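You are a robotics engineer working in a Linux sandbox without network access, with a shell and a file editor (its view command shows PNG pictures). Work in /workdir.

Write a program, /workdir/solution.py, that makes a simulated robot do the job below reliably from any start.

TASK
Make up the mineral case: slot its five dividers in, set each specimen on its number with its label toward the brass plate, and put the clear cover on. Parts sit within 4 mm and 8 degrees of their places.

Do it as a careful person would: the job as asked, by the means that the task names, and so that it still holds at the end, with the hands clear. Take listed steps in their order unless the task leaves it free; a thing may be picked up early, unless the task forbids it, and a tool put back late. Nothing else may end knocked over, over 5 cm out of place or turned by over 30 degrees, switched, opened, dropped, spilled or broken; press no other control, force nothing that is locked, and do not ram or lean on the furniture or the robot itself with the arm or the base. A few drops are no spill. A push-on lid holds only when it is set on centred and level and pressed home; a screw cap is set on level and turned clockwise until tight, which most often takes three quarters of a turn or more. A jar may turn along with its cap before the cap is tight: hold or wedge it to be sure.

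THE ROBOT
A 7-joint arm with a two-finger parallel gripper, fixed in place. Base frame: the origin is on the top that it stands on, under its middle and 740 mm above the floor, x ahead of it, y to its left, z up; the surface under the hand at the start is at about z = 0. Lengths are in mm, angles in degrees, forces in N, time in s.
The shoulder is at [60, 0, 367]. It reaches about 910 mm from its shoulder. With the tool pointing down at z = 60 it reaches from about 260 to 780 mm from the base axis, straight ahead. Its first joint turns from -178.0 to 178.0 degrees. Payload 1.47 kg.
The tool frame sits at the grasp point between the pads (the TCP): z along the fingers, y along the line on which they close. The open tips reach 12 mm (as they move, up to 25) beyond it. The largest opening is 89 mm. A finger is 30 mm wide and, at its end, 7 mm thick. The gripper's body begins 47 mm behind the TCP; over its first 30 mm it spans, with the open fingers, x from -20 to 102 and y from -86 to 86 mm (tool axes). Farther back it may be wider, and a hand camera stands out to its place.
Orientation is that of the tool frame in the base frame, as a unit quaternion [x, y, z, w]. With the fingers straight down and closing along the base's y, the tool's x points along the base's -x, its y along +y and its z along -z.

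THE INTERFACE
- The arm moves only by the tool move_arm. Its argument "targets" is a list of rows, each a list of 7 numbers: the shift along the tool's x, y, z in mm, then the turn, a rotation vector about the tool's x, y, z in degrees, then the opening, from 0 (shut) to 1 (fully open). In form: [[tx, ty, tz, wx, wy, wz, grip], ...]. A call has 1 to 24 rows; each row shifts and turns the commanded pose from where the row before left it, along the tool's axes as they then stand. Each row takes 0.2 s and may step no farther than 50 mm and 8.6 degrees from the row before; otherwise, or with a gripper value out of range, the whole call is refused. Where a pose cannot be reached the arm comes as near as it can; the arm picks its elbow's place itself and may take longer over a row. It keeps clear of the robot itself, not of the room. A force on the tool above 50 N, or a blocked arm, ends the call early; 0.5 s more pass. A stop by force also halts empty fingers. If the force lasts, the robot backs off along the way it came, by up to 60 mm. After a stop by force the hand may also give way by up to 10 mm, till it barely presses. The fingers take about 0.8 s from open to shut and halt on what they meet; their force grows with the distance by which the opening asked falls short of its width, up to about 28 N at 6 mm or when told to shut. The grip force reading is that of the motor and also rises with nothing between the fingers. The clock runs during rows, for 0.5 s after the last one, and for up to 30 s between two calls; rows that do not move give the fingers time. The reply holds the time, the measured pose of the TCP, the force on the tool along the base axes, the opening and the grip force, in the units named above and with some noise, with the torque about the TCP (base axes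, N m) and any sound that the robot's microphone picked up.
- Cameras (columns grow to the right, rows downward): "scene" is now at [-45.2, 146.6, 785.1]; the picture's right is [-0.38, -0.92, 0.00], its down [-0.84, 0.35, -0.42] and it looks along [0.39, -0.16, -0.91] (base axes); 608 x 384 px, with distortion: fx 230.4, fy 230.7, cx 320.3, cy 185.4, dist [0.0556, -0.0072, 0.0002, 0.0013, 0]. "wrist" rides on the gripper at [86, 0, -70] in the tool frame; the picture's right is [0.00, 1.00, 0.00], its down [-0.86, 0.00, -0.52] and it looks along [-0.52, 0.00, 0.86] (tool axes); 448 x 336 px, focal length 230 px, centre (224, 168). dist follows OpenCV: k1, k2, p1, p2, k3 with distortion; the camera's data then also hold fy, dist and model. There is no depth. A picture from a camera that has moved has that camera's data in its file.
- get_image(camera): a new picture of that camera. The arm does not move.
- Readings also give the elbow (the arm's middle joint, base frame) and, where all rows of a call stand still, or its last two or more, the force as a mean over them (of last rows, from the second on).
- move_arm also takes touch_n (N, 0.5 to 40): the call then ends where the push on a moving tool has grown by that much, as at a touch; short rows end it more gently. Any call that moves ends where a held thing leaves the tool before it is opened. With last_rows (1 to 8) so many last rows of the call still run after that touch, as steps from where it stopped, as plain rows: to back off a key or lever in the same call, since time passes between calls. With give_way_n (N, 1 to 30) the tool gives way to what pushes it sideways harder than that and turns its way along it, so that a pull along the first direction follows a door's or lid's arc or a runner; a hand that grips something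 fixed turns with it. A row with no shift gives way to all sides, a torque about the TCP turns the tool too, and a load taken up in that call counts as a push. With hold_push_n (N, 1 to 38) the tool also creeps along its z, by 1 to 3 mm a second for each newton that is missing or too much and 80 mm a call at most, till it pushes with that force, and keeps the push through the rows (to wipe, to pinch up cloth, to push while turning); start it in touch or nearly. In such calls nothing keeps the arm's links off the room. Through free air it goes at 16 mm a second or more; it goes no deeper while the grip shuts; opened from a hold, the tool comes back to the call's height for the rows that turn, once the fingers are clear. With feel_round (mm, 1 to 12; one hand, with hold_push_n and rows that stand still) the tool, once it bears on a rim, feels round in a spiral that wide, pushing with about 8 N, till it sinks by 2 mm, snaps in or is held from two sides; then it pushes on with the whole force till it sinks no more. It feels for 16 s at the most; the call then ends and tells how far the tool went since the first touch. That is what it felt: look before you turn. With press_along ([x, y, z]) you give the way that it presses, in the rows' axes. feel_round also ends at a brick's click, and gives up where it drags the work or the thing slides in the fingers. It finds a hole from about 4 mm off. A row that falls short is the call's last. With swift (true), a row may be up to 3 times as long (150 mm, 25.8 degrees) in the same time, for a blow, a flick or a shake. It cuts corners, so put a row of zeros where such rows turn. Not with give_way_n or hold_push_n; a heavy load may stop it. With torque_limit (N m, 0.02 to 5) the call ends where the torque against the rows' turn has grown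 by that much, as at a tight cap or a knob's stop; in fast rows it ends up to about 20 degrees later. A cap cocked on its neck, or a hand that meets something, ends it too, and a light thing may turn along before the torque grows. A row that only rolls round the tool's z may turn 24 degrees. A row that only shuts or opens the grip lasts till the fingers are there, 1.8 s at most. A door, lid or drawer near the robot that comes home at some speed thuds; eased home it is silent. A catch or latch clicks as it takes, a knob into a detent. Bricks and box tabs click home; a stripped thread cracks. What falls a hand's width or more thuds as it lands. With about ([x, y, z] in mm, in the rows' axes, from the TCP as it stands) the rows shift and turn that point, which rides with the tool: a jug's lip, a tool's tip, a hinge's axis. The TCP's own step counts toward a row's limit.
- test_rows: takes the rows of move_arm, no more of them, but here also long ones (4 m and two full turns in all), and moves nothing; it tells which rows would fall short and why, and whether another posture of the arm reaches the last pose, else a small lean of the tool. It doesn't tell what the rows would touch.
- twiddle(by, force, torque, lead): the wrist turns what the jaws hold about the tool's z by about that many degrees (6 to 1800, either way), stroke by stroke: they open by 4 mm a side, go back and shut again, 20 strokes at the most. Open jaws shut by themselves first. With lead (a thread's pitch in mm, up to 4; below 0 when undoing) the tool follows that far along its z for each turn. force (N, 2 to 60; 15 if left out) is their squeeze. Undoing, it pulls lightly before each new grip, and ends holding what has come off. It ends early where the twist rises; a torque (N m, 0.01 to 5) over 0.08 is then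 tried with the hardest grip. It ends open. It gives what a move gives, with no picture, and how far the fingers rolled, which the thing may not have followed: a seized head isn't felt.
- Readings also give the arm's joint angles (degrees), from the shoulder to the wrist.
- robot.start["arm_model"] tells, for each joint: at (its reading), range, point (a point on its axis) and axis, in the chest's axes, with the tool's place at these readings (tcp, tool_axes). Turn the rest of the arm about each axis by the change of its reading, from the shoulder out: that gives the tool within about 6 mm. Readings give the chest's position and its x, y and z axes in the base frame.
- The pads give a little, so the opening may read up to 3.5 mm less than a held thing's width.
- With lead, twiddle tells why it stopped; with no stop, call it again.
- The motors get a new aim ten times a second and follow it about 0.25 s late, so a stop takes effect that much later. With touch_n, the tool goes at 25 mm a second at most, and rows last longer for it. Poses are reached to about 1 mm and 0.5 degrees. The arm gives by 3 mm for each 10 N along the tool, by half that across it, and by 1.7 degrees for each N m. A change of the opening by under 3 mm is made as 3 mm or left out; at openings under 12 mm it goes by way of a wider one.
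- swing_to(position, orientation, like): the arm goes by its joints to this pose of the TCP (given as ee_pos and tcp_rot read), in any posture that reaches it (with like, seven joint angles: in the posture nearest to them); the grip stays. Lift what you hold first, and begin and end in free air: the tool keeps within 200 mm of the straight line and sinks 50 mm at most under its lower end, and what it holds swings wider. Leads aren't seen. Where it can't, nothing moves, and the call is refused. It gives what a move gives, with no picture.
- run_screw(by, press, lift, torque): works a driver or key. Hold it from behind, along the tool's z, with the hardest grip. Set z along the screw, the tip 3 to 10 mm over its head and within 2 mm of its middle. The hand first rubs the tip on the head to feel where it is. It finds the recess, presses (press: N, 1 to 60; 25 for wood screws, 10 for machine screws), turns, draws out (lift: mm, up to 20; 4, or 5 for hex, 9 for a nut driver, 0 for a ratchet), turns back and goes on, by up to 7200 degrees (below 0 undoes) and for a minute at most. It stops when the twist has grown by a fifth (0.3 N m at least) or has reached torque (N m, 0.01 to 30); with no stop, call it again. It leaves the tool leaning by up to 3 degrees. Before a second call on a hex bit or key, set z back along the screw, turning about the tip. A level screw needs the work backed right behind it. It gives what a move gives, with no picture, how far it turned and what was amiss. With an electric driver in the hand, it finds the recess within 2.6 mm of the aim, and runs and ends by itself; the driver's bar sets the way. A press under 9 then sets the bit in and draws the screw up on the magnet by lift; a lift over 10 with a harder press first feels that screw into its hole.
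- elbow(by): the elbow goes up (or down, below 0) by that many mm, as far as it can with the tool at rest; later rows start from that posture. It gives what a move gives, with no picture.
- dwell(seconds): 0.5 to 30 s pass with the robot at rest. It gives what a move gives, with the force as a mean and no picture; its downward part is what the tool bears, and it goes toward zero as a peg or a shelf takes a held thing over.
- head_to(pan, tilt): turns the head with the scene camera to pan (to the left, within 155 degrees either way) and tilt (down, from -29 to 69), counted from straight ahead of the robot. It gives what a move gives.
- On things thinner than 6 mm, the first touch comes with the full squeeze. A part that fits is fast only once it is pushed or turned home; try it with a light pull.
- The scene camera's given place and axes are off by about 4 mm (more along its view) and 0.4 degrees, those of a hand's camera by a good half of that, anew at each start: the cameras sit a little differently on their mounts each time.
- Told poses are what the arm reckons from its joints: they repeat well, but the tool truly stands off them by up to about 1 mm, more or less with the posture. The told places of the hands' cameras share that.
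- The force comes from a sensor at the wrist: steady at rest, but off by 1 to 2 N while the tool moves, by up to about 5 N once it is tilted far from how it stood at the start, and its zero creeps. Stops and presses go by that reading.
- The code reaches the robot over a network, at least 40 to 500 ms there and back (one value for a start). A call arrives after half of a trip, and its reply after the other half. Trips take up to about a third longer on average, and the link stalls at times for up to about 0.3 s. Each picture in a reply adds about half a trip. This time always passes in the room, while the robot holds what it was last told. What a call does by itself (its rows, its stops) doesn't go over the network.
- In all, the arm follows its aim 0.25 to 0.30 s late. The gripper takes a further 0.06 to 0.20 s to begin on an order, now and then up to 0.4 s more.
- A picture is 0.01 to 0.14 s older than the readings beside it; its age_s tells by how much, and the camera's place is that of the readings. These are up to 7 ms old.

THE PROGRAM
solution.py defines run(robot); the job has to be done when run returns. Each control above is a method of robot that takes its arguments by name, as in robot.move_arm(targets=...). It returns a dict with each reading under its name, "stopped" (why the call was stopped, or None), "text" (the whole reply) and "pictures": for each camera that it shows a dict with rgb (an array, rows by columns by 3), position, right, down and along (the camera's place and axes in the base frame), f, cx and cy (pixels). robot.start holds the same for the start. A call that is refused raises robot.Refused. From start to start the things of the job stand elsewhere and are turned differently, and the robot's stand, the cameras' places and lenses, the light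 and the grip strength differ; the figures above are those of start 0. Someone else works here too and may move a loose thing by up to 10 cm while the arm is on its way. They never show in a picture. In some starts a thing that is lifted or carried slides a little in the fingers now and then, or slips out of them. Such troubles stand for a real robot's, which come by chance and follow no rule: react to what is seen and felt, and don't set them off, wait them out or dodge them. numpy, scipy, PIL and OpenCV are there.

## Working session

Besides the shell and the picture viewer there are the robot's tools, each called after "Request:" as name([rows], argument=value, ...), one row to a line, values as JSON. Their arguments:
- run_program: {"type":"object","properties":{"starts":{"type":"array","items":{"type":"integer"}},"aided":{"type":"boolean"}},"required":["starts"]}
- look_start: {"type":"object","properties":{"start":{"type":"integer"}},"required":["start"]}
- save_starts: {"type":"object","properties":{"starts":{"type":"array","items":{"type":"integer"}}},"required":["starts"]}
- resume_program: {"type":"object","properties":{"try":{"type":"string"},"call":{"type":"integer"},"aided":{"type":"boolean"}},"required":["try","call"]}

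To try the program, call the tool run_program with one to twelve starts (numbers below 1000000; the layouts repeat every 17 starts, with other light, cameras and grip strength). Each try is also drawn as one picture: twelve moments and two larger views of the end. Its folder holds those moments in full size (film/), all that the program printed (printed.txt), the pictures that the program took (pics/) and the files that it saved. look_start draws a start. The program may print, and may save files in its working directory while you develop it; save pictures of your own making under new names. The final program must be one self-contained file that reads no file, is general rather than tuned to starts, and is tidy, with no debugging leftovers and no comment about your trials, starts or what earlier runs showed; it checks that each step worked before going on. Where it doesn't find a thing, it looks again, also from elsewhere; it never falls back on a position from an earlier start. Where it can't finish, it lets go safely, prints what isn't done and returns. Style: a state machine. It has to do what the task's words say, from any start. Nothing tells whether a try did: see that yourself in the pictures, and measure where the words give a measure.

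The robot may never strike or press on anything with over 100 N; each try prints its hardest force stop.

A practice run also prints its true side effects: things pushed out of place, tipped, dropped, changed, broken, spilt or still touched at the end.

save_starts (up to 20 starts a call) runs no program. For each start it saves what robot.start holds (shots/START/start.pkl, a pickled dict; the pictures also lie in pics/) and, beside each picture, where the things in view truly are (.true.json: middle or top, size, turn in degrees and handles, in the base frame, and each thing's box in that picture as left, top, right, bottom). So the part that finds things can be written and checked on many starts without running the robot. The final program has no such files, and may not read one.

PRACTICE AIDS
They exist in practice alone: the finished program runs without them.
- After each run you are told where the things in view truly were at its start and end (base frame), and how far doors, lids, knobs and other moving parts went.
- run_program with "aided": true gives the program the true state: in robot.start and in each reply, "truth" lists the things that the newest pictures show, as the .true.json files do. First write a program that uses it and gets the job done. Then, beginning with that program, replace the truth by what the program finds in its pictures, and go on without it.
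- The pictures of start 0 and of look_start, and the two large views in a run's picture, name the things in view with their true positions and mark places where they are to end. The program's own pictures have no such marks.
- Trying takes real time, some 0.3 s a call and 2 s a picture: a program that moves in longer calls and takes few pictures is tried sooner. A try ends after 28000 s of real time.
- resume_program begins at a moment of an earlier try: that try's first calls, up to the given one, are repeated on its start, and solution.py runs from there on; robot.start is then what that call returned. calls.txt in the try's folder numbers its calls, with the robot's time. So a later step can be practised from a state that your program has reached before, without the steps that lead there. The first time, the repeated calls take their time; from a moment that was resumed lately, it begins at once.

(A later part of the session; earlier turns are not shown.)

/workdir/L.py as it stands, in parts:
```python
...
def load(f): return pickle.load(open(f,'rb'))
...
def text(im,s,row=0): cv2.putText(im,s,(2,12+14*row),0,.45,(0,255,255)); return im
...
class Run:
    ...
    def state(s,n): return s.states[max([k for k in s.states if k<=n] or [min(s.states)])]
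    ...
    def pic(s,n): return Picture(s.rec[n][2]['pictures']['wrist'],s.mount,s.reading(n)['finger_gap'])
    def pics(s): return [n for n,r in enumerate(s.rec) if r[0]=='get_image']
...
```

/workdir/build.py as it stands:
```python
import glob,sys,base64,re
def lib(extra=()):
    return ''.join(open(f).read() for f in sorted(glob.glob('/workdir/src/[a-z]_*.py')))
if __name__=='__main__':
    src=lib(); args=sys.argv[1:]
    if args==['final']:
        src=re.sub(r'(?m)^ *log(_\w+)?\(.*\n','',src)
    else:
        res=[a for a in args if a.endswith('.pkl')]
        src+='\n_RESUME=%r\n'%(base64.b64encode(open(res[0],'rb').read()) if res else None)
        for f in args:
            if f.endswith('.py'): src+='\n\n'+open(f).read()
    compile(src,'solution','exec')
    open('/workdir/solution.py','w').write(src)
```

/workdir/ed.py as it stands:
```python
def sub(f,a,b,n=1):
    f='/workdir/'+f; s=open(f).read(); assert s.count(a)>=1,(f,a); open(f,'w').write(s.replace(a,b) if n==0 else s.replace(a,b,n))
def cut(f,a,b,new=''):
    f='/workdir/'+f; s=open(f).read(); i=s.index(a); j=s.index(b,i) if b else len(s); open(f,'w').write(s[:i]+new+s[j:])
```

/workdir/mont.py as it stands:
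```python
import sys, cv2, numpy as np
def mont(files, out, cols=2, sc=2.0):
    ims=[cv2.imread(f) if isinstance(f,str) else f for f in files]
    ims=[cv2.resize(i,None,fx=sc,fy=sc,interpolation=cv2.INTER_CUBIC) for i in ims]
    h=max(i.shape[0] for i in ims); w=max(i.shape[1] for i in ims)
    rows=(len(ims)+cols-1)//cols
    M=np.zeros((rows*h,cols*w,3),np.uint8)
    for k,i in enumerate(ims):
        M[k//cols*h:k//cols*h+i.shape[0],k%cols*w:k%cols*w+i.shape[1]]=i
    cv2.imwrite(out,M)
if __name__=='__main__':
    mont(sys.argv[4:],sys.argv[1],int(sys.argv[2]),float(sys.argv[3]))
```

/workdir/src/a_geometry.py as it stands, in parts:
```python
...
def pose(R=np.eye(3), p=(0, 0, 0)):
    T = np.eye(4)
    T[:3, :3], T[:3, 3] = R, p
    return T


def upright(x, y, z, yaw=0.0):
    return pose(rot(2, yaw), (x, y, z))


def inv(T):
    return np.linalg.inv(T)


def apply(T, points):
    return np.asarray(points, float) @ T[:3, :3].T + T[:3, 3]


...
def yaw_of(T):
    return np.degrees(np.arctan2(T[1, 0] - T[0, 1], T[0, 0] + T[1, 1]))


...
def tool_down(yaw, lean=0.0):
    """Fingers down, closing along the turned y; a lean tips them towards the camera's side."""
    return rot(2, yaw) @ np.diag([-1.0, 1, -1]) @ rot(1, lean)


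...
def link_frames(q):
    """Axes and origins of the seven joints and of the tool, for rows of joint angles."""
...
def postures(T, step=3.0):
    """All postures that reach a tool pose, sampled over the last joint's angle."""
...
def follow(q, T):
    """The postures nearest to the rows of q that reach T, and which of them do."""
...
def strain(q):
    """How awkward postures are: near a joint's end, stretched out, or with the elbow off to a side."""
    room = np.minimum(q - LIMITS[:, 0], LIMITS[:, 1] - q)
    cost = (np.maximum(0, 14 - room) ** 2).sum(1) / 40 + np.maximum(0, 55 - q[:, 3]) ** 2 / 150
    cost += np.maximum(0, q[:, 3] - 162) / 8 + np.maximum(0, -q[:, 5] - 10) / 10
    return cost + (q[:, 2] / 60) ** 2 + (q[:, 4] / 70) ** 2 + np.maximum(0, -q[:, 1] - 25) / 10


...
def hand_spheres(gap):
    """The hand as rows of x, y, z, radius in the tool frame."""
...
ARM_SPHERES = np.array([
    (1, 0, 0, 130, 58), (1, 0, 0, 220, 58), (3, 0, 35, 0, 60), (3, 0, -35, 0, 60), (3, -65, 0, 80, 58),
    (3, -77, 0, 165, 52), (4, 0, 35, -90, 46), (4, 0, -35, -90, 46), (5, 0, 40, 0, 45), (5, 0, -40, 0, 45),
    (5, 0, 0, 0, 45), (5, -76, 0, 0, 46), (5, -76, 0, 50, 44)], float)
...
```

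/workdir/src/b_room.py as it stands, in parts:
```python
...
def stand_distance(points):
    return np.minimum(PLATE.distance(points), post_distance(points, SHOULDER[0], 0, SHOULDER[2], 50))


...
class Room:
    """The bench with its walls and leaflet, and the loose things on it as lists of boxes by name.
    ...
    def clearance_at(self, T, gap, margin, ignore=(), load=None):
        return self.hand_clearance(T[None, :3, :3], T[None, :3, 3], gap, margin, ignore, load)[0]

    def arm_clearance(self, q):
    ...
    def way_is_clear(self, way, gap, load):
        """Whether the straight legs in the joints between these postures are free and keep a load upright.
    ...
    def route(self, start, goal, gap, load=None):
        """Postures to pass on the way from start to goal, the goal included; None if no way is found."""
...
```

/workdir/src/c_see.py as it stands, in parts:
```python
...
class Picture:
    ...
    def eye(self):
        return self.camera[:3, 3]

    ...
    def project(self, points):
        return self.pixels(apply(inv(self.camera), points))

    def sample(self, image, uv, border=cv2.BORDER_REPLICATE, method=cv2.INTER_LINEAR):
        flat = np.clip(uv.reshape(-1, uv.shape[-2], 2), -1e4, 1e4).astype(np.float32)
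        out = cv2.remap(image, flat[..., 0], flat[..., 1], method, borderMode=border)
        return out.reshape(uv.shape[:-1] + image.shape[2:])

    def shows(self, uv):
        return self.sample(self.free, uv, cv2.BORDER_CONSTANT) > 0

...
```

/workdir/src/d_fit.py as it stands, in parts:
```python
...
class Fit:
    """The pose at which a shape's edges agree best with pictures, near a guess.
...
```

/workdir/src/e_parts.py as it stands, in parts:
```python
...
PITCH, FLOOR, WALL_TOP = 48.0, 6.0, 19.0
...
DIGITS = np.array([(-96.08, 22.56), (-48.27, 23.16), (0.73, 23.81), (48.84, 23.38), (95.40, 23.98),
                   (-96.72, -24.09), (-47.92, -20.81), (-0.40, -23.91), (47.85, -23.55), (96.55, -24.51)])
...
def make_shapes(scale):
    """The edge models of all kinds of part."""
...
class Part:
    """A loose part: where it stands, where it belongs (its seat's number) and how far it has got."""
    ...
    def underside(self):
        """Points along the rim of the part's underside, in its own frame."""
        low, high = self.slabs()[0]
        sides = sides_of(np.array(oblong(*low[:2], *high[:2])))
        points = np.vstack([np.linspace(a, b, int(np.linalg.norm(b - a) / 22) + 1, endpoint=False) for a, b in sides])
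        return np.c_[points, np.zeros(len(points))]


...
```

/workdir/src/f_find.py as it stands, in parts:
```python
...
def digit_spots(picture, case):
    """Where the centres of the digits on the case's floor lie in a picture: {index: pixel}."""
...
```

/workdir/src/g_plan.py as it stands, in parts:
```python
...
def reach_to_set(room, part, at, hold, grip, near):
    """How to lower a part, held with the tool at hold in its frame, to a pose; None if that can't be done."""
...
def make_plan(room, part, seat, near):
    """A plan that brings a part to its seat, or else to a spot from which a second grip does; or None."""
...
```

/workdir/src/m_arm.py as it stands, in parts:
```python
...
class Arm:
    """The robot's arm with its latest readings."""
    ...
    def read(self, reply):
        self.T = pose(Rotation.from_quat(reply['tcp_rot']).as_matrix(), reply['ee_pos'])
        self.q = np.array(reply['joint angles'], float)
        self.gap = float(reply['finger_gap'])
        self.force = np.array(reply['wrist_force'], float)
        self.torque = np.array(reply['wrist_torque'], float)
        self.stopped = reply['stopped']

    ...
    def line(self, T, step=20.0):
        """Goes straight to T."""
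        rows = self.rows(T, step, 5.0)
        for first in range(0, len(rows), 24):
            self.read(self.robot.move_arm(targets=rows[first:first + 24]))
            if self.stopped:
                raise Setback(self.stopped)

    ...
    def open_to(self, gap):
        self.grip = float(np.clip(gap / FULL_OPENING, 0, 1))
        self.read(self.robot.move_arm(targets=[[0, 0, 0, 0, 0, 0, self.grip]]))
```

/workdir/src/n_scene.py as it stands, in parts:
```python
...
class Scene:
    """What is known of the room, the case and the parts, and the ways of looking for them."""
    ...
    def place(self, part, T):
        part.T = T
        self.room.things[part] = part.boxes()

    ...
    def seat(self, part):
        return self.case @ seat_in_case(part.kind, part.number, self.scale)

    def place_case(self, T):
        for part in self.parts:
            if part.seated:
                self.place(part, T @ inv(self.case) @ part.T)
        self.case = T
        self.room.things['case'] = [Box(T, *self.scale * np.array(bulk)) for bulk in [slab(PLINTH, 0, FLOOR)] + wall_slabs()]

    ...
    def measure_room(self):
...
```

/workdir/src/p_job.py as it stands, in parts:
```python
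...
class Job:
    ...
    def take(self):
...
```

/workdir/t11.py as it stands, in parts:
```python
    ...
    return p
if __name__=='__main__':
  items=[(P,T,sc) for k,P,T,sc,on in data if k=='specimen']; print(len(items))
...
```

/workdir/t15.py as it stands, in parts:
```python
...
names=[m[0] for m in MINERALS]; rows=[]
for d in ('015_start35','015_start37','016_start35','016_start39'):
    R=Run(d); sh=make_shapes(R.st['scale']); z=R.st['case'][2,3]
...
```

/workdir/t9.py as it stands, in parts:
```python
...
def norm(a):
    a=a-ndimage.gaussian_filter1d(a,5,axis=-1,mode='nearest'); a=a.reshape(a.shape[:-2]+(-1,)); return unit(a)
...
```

View /workdir/view/a.png

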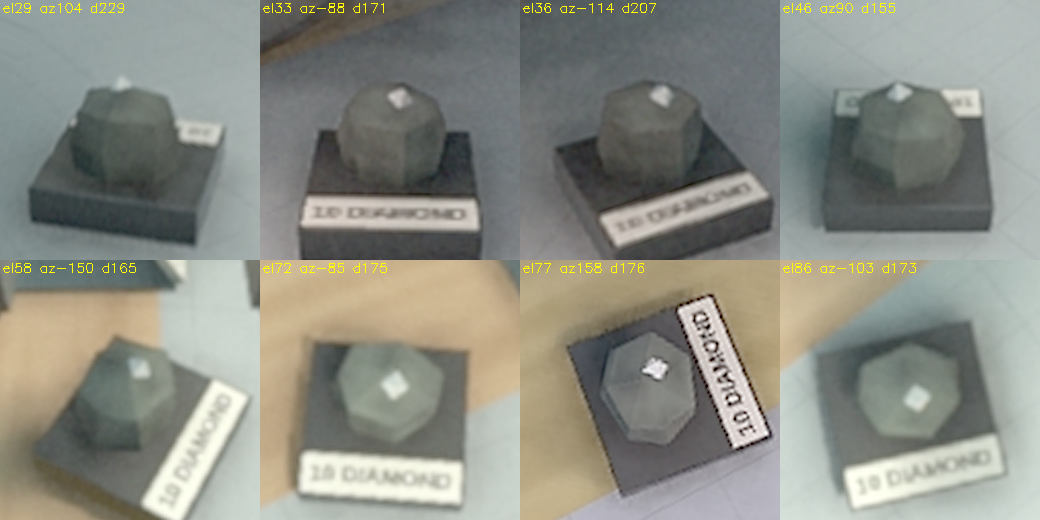

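```bash
cd /workdir && show(){ awk -v a=$2 -v b=$3 '{n=substr($1,2,length($1)-2)+0; if(n>=a&&n<=b)print}' runs/$1/log.txt | grep -v STATE | sed -E 's/ +/ /g; s/\[ /[/g; s/ \]/]/g' | cut -c1-170; }; show 017_start102 174 226 | grep -vE "standoff|between|closed"; echo; show 017_start102 236 326 | grep -E "down|entry|table|SLID|seat|case" | head -40
```

```text
[174] case 1.00 0.64 122 [0.5 -0.1 -0.1 0. 0. -0.1] [0.1 0. 0.1 0. 0. 0.] err [0.1 0.1 0.4 -0.1]
[174] seat a short divider 0.69 26 [0.7 -0.1 0.2 0. -0. 0.1] None err [0.2 -0.1 -0.1 -0.1 0. 0.]
[174] plan a long divider ((48.0, 0), 180, -20, 3.5) 7.57 True
[186] on table 0.75 10 [-0.1 0.2 0. -0. -0. -0.] err [0.1 1. -0.1 -0.1 0. 0.]
[188] hold 0.47 10 [0.3 -0. 0.1 -0.1 -0.2 0.2] slid 0.43 12 [0.3 0. 1.4 -0.2 0.3 0.1] gap 2.80 err [0.3 0.7 0.6 -0.1 0.4 0.]
[190] hold 0.67 10 [0.6 0.1 -0. -0.2 -0.1 -0.] slid 0.69 10 [0.8 0.1 -1.7 -0.2 -0.5 0.] gap 2.80 err [0. 0.1 -0.1 -0.2 0.3 0.]
[190] case 1.00 0.60 116 [-0.7 0.2 -0.8 0. 0. 0.1] [0.1 0. 0.1 0. 0. 0.] err [0.3 0.8 -0.3 0.1]
[196] entry err [0.2 0.2 0. -0.2 0.5 0.]
[197] down (0, 0) [0.3 0. 7.9] [-0.4 -0.4 0.2] [0.1 -0. 0.] 2.80
[198] blocked err [0.3 0.8 -0.2 -0.1 0.1 1.]
[200] hold 0.72 12 [0.5 -0. 0. -0.2 -0.3 0.] slid 0.71 10 [0.6 -0. -1.2 -0.2 -0.8 0.1] gap 2.80 err [-0.4 1. 0.4 -0.1 0.2 1.]
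[200] case 1.00 0.58 113 [-3. -0.1 -0.5 0. -0. -0.] [0.1 0. 0.1 0. 0. 0.] err [0.4 3.8 -0. 0.]
[203] entry err [0.5 0.3 -0.5 0.1 0.2 1.]
[204] down (0, 0) [0.4 -0.5 11.7] [-0.2 -0.5 0.6] [0. 0. 0.] 2.80
[205] blocked err [0.8 0.7 1.6 0. 0.4 1.]
[207] hold 0.58 12 [0. 0.2 -0.2 0.1 0.5 0.] slid 0.59 12 [0.2 0.2 -0.1 0.1 0.9 0.] gap 2.80 err [-0.5 0.7 1.5 -0.1 0.1 1.]
[207] case 1.00 0.58 114 [0.3 0.1 -0.7 0. -0. 0.] [0.1 0. 0.1 0. 0. 0.] err [0.5 3.5 -0.2 0.]
[212] entry err [0.1 0.2 1.4 -0.1 0.4 1.]
[213] down (1.2, 0) [0.9 -0.1 11.8] [-0.4 -0.7 0.4] [0.1 -0. 0.] 2.80
[214] blocked err [-0.4 0.1 1.7 -0.1 0.1 1.]
[216] hold 0.63 10 [-0. 0.1 -0.3 -0.1 0.7 0.1] slid 0.65 10 [0.3 0.1 -1.4 -0.1 0.8 0.1] gap 2.80 err [-0.1 0. 1.2 -0.1 0.1 1.]
[216] case 1.00 0.57 115 [0. -0.1 -0.5 0. -0. -0.] [0.1 0.1 0.1 0. 0. 0.] err [0.4 3.5 -0.1 0.]
[218] entry err [0.5 1. 1.1 -0.1 0. 1.]
[219] down (-1.2, 0) [-1.2 -0.2 1.7] [-0.1 -0.8 0.3] [0. 0. 0.] 2.80
[222] case 1.00 0.61 109 [-0.9 0.2 -0.6 0. -0. -0.1] [0.1 0.1 0.1 0. 0. 0.] err [0.6 3.3 -0.2 -0.1]
[222] seat a long divider 0.73 58 [1.8 0.3 0.1 0. 0. -0.] None err [-0.4 3. -0.1 -0.1 0. 0.]
[224] case 1.00 0.62 152 [3.5 -0.3 0. 0. 0. -0.1] [0.1 0.1 0.1 0. 0. 0.] err [0.1 -0.2 0.5 -0.2]
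[224] seat a long divider 0.80 56 [-0.7 0.5 0.3 -0. 0. 0.1] None err [-0.9 -0.5 -0.1 -0.2 0. 0.]
[224] seat a short divider 0.51 24 [0.4 0.5 -0. -0. 0. 0.2] None err [-0.9 -0.3 -0.1 -0.2 0. 0.]
[224] seat a short divider 0.55 31 [0.6 0.3 0. -0. 0. 0.] None err [-0.3 -0.4 -0.1 -0.2 0. 0.]
[224] seat a short divider 0.61 38 [0.9 0.5 0. 0. 0. 0.] None err [-0.6 -0.6 -0.1 -0.2 0. 0.]
[224] seat a short divider 0.56 38 [0.5 0.3 -0. 0. -0. 0.1] None err [-0.9 -0.7 -0.1 -0.2 0. 0.]
[226] case 1.00 0.69 135 [-0.4 0.7 -0.1 -0. -0. 0.1] [0.1 0.1 0.1 0. 0. 0.] err [0.9 0.1 0.4 -0.1]
[226] seat a long divider 0.67 81 [-0.7 0.3 0.1 0. 0. -0.] None err [-0.2 -0.2 -0.1 -0.1 0. 0.]
[226] seat a short divider 0.64 38 [0.2 0.5 0.1 -0. 0. 0.] None err [-0.1 -0. -0.1 -0.1 0. 0.]
[226] seat a short divider 0.70 37 [0.4 0.3 0. 0. 0. 0.] None err [0.5 -0.1 -0.1 -0.1 0. 0.]
[226] seat a short divider 0.57 31 [0.5 0.3 0. -0. 0. 0.1] None err [0.2 -0.2 -0.1 -0.1 0. 0.]
[226] seat a short divider 0.62 23 [0.6 0.4 -0. 0. 0. -0.1] None err [-0.2 -0.3 -0.1 -0.1 0. 0.]
[226] plan specimen 1 (talc) ((0, 5.0), 270, -20, 19.7) 5.39 True

[240] on table 0.71 22 [0.3 -0.4 -0.4 -0. -0. -0.5] err [0.9 0.7 0.4 -0.2 0. 0.]
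[244] case 1.00 0.52 95 [-0.2 2.7 1.2 -0. -0. -0.1] [0.1 0.1 0.2 0. 0. 0.1] err [3.6 0.2 1.7 -0.3]
[247] entry err [-0.9 1.3 0.4 -2.3 0.1 1.]
[248] down (0, 0) [0.4 0.3 12.7] [-0.5 -0.3 0.6] [0. -0.1 -0.] 25.50
[251] case 1.00 0.56 82 [0.6 0.6 2.1 0. 0. 0.1] [0.1 0.2 0.2 0. 0. 0.1] err [4.1 -0.4 2.5 -0.2]
[253] entry err [-0.5 0.9 0.8 -2.2 0.2 2.]
[254] down (0, 0) [0.1 0. 12.7] [-0.3 -0.2 0.3] [0. -0.1 -0.] 25.50
[257] case 1.00 0.55 84 [-0. 0.1 2.5 -0. -0. 0.2] [0.1 0.2 0.2 0. 0. 0.1] err [4.3 -0.4 2.9 -0.]
[262] entry err [-0.8 1.2 0.7 -3. 0.3 2.]
[263] down (1.2, 0) [1.3 0.2 17.9] [-0.5 -0.2 -0.1] [0. -0.1 0.] 25.50
[266] case 1.00 0.60 82 [0.1 -0.3 2.2 -0. -0. -0.1] [0.1 0.2 0.2 0. 0. 0.1] err [4. -0.5 2.7 -0.1]
[271] entry err [-0.9 1.1 0.4 -3. 0.2 1.]
[272] down (-1.2, 0) [-0.9 0.3 15.6] [-0.6 -0.1 0.] [0. -0.1 0.] 25.50
[275] case 1.00 0.56 84 [-0.1 0.4 2.8 -0. 0. 0.] [0.1 0.2 0.2 0. 0. 0.1] err [4.4 -0.5 3.2 -0.1]
[280] entry err [-0.5 1.8 -0.6 -4.8 0.3 5.]
[281] down (0, 1.2) [-0.5 1.3 14.3] [-0.5 0.5 0.] [0. -0.1 -0.] 25.50
[284] case 1.00 0.52 84 [-0.2 -0.6 1.9 -0. -0. -0.1] [0.1 0.2 0.2 0. 0. 0.1] err [3.8 -0.2 2.4 -0.2]
[286] entry err [-0.1 1.1 -0. -4.3 0.1 5.]
[287] down (0, -1.2) [-0.9 -0.6 13.2] [-0.5 -0.1 0.6] [0.1 -0.1 -0.] 25.50
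[290] SLID [-0.2 0.5 1. -1.9 8.9 6.]
[290] case 1.00 0.57 82 [0.3 0.6 2.5 -0. 0. 0.1] [0.1 0.2 0.2 0. 0. 0.1] err [4.4 -0.6 3. -0.1]
[295] entry err [0.7 0.9 0.7 -2.3 0.2 3.]
[296] down (2.3, 0) [2.7 0.3 17.1] [-0.4 0.2 0.1] [-0. -0.1 0.] 25.50
[299] case 1.00 0.56 81 [-0.2 -0.7 2. -0. -0. 0.1] [0.1 0.1 0.2 0. 0. 0.1] err [3.7 -0.3 2.4 -0.]
[304] entry err [1.1 1.3 -0.1 -2.3 0.1 3.]
[305] down (-2.3, 0) [-2.3 -1.3 10.8] [-1.1 0.4 0.1] [0. -0.1 0.] 25.50
[308] case 1.00 0.52 79 [-0.2 -0.1 1.7 0. 0. -0.1] [0.1 0.1 0.2 0. 0. 0.1] err [3.6 -0. 2.1 -0.2]
[313] entry err [0.8 1.2 0.6 -1.8 0.1 3.]
[314] down (1.3, 1.3) [1. 1.2 16.2] [-0.1 0.3 -0.1] [-0. -0. 0.] 25.50
[317] case 1.00 0.55 79 [0.1 0.4 2. -0. 0. 0.] [0.1 0.1 0.2 0. 0. 0.1] err [4. -0.2 2.4 -0.1]
[322] entry err [1.4 1.3 0.7 -2.2 0.1 4.]
[323] down (-1.3, -1.3) [-0.8 -1.8 0.5] [-0.9 0. 0.1] [0. -0. -0.] 25.50
[326] case 1.00 0.63 99 [-0.9 -3.6 -1. 0. -0. -0.2] [0.1 0.1 0.2 0. 0. 0.1] err [-0.5 0.9 -0.5 -0.3]
[326] seat specimen 1 (talc) 0.62 10 [0.1 0.7 0.2 -0. 0. 1.4] None err [-1.1 1. 0.5 -1.3 0. 0.]
```

```bash
cd /workdir && cat > x.py <<'E'
from L import *
R=Run('017_start102'); sh=make_shapes(R.st['scale']); ims=[]
for n in (200,244):
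    C=R.state(174)['case']; P=R.pic(n)
    f=Fit(sh['case'],C,[P],(.3,.3,.1,0,0,.1)); print(f.quality,f.move)
    im=cv2.resize(np.uint8(255*(P.rgb[:,:,::-1]/255)**.55),None,fx=2.2,fy=2.2,interpolation=cv2.INTER_CUBIC); s=sh['case']
    for i,a in zip(f.pieces,f.agree):
        p=(P.project(apply(f.T,[s.middle[i]-.3*s.half[i],s.middle[i]+.3*s.half[i]]))+.5)*2.2-.5
        cv2.line(im,np.int32(p[0]*16),np.int32(p[1]*16),(0,255,0) if a>.4 else (0,0,255),1,cv2.LINE_AA,4)
    ims.append(im[:560])
mont(ims,'view/a.png',1,1)
E
python3 x.py
```

```text
0.48626875321825247 [-0.71  0.09 -0.36  0.   -0.    0.1 ]
0.40174150697601363 [-1.47 -0.12 -0.2   0.    0.    0.02]
```

View /workdir/view/a.png

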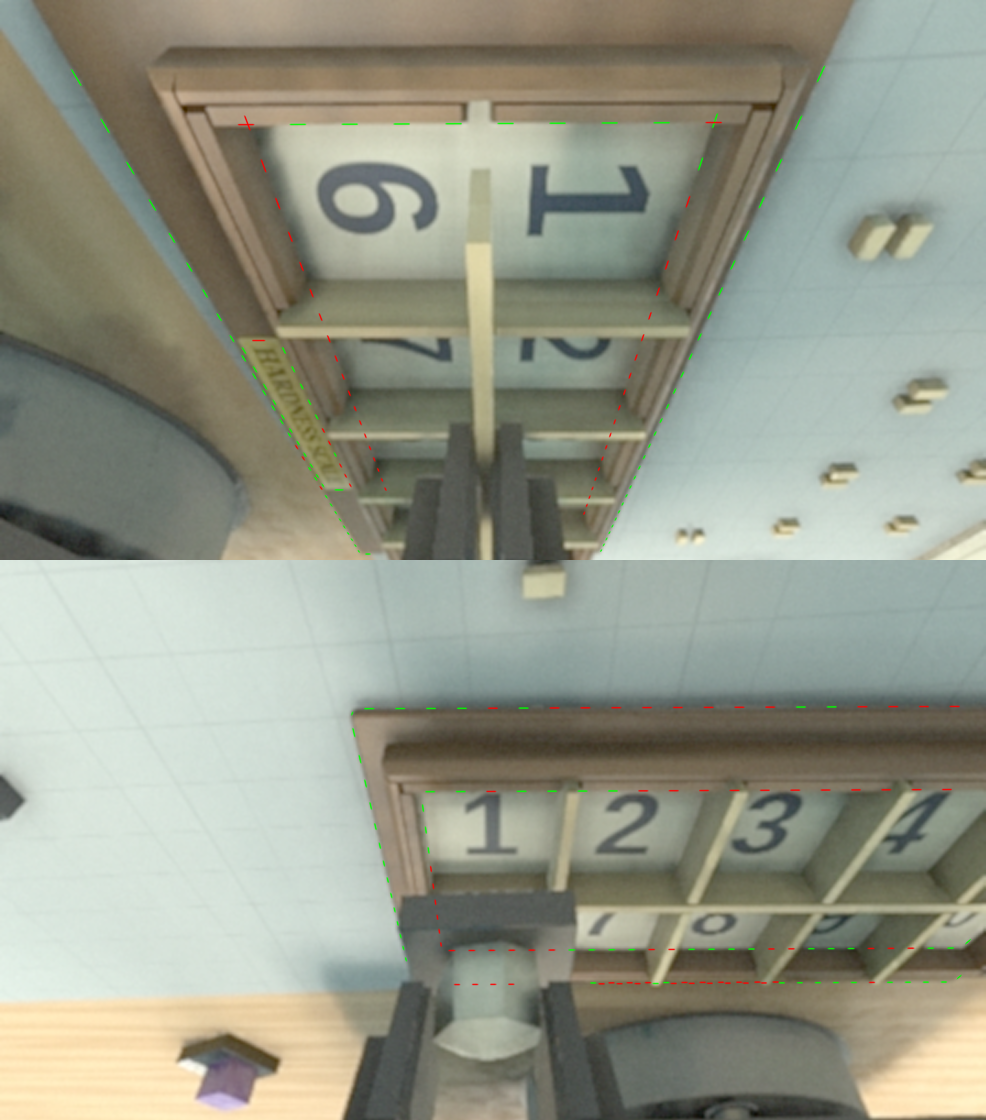

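```bash
cd /workdir && cat > t17.py <<'E'
from L import *
def digit_pose(P,C,s):
    sp=digit_spots(P,C)
    if len(sp)<4: return None
    pts=np.c_[DIGITS*s,np.full(10,FLOOR*s)][list(sp)]; uv=np.array(list(sp.values()))
    r=least_squares(lambda x:np.r_[(P.project(apply(C@upright(*x),pts))-uv).ravel()/.1,x/(3,3,1,2)],np.zeros(4),loss='soft_l1')
    return C@upright(*r.x) if np.median(np.abs(r.fun[:-4]))<2 else None
if __name__=='__main__':
    acc={k:[0,0] for k in 'LRFB'}; used=0
    a=np.arange(-12,24,.1); zs=np.arange(24,-2,-.1)
    for d in ('017_start102','017_start103','017_start105','016_start35','016_start39','015_start37','015_start35'):
        R=Run(d); s=R.st['scale']; last=sorted(R.states)[5]
        for n in R.pics():
            if n>last: break
            P=R.pic(n); C=R.state(n)['case']
            if np.linalg.norm(P.eye-C[:3,3])>260: continue
            C=digit_pose(P,C,s)
            if C is None: continue
            used+=1
            for k,axis,sign,base,ts in (('L',0,-1,120,(-36,-24,-12,12,24,36)),('R',0,1,120,(-36,-24,-12,12,24,36)),('F',1,-1,48,(-96,-84,-108,96,84,108,-60,60)),('B',1,1,48,(-96,-84,-48,0,48,96,84))):
                for t in ts:
                    g=np.zeros((len(zs),len(a),3)); g[...,axis]=sign*(base+a)[None]; g[...,1-axis]=t; g[...,2]=zs[:,None]
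                    G=apply(C,g*s); uv=P.project(G); ok=P.shows(uv)
                    if ok.mean()<.9 or np.linalg.norm(G[130,120]-P.eye)>230: continue
                    along=np.zeros(3); along[1-axis]=1
                    im=sum(P.sample(P.log,P.project(G+C[:3,:3]@along*o),method=cv2.INTER_CUBIC) for o in (-4,-2,0,2,4))/5
                    im=cv2.GaussianBlur(im,(0,0),1.5); m=np.sqrt((cv2.Sobel(im,cv2.CV_32F,1,0)**2+cv2.Sobel(im,cv2.CV_32F,0,1)**2).sum(-1))/8*10
                    m=m/(m+.15); m=np.maximum(m-cv2.GaussianBlur(m,(0,0),6),0)
                    e=apply(inv(C),P.eye); ang=int(np.degrees(np.arctan2(sign*e[axis]-base,e[2]-10))//12)
                    acc[k].append((ang,m*ok))
    ims=[]
    for k in 'LRFB':
        bins={}
        for ang,m in acc[k][2:]: bins.setdefault(ang,[]).append(m)
        M=sum(np.mean(v,0)*min(1,len(v)/4) for v in bins.values()); im=cv2.applyColorMap(np.uint8(255*M/M.max()),cv2.COLORMAP_INFERNO); im=cv2.resize(im,None,fx=1.8,fy=1.8)
        base=120 if k in 'LR' else 48
        for x in range(-10,24,2): cv2.line(im,(int((x+12)*18),455),(int((x+12)*18),468),(0,255,0)); x%4 or cv2.putText(im,str(base+x),(int((x+12)*18)-12,450),0,.4,(0,255,0))
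        for z in range(0,24,2): cv2.line(im,(0,int((24-z)*18)),(12,int((24-z)*18)),(0,255,0)); cv2.putText(im,str(z),(14,int((24-z)*18)+4),0,.4,(0,255,0))
        ims.append(text(im,'      '+k+' '+str(sorted(bins))))
    print(used); mont(ims,'view/a.png',2,1)
E
python3 t17.py
```

```text
150
```

View /workdir/view/a.png

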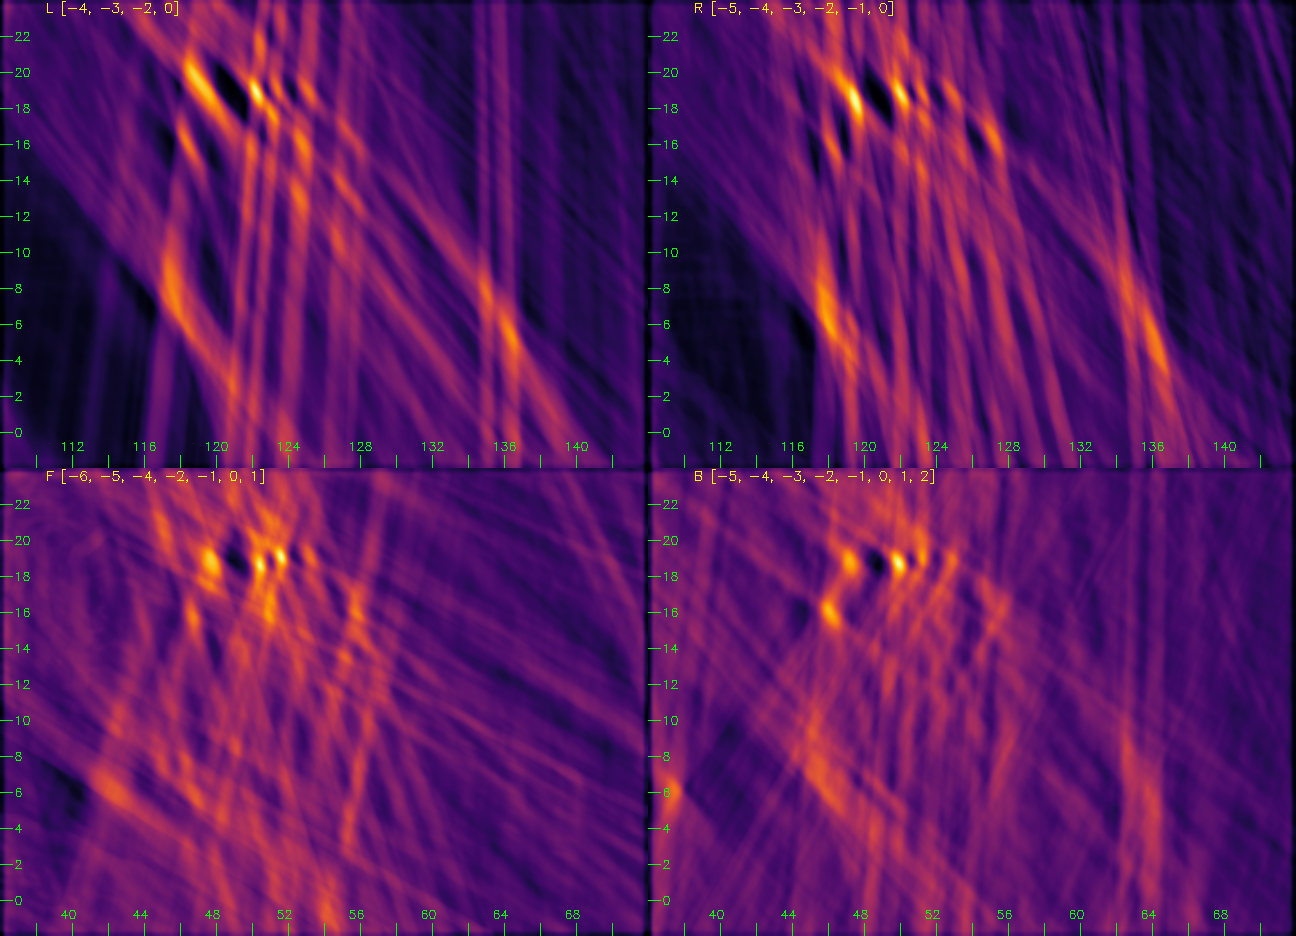

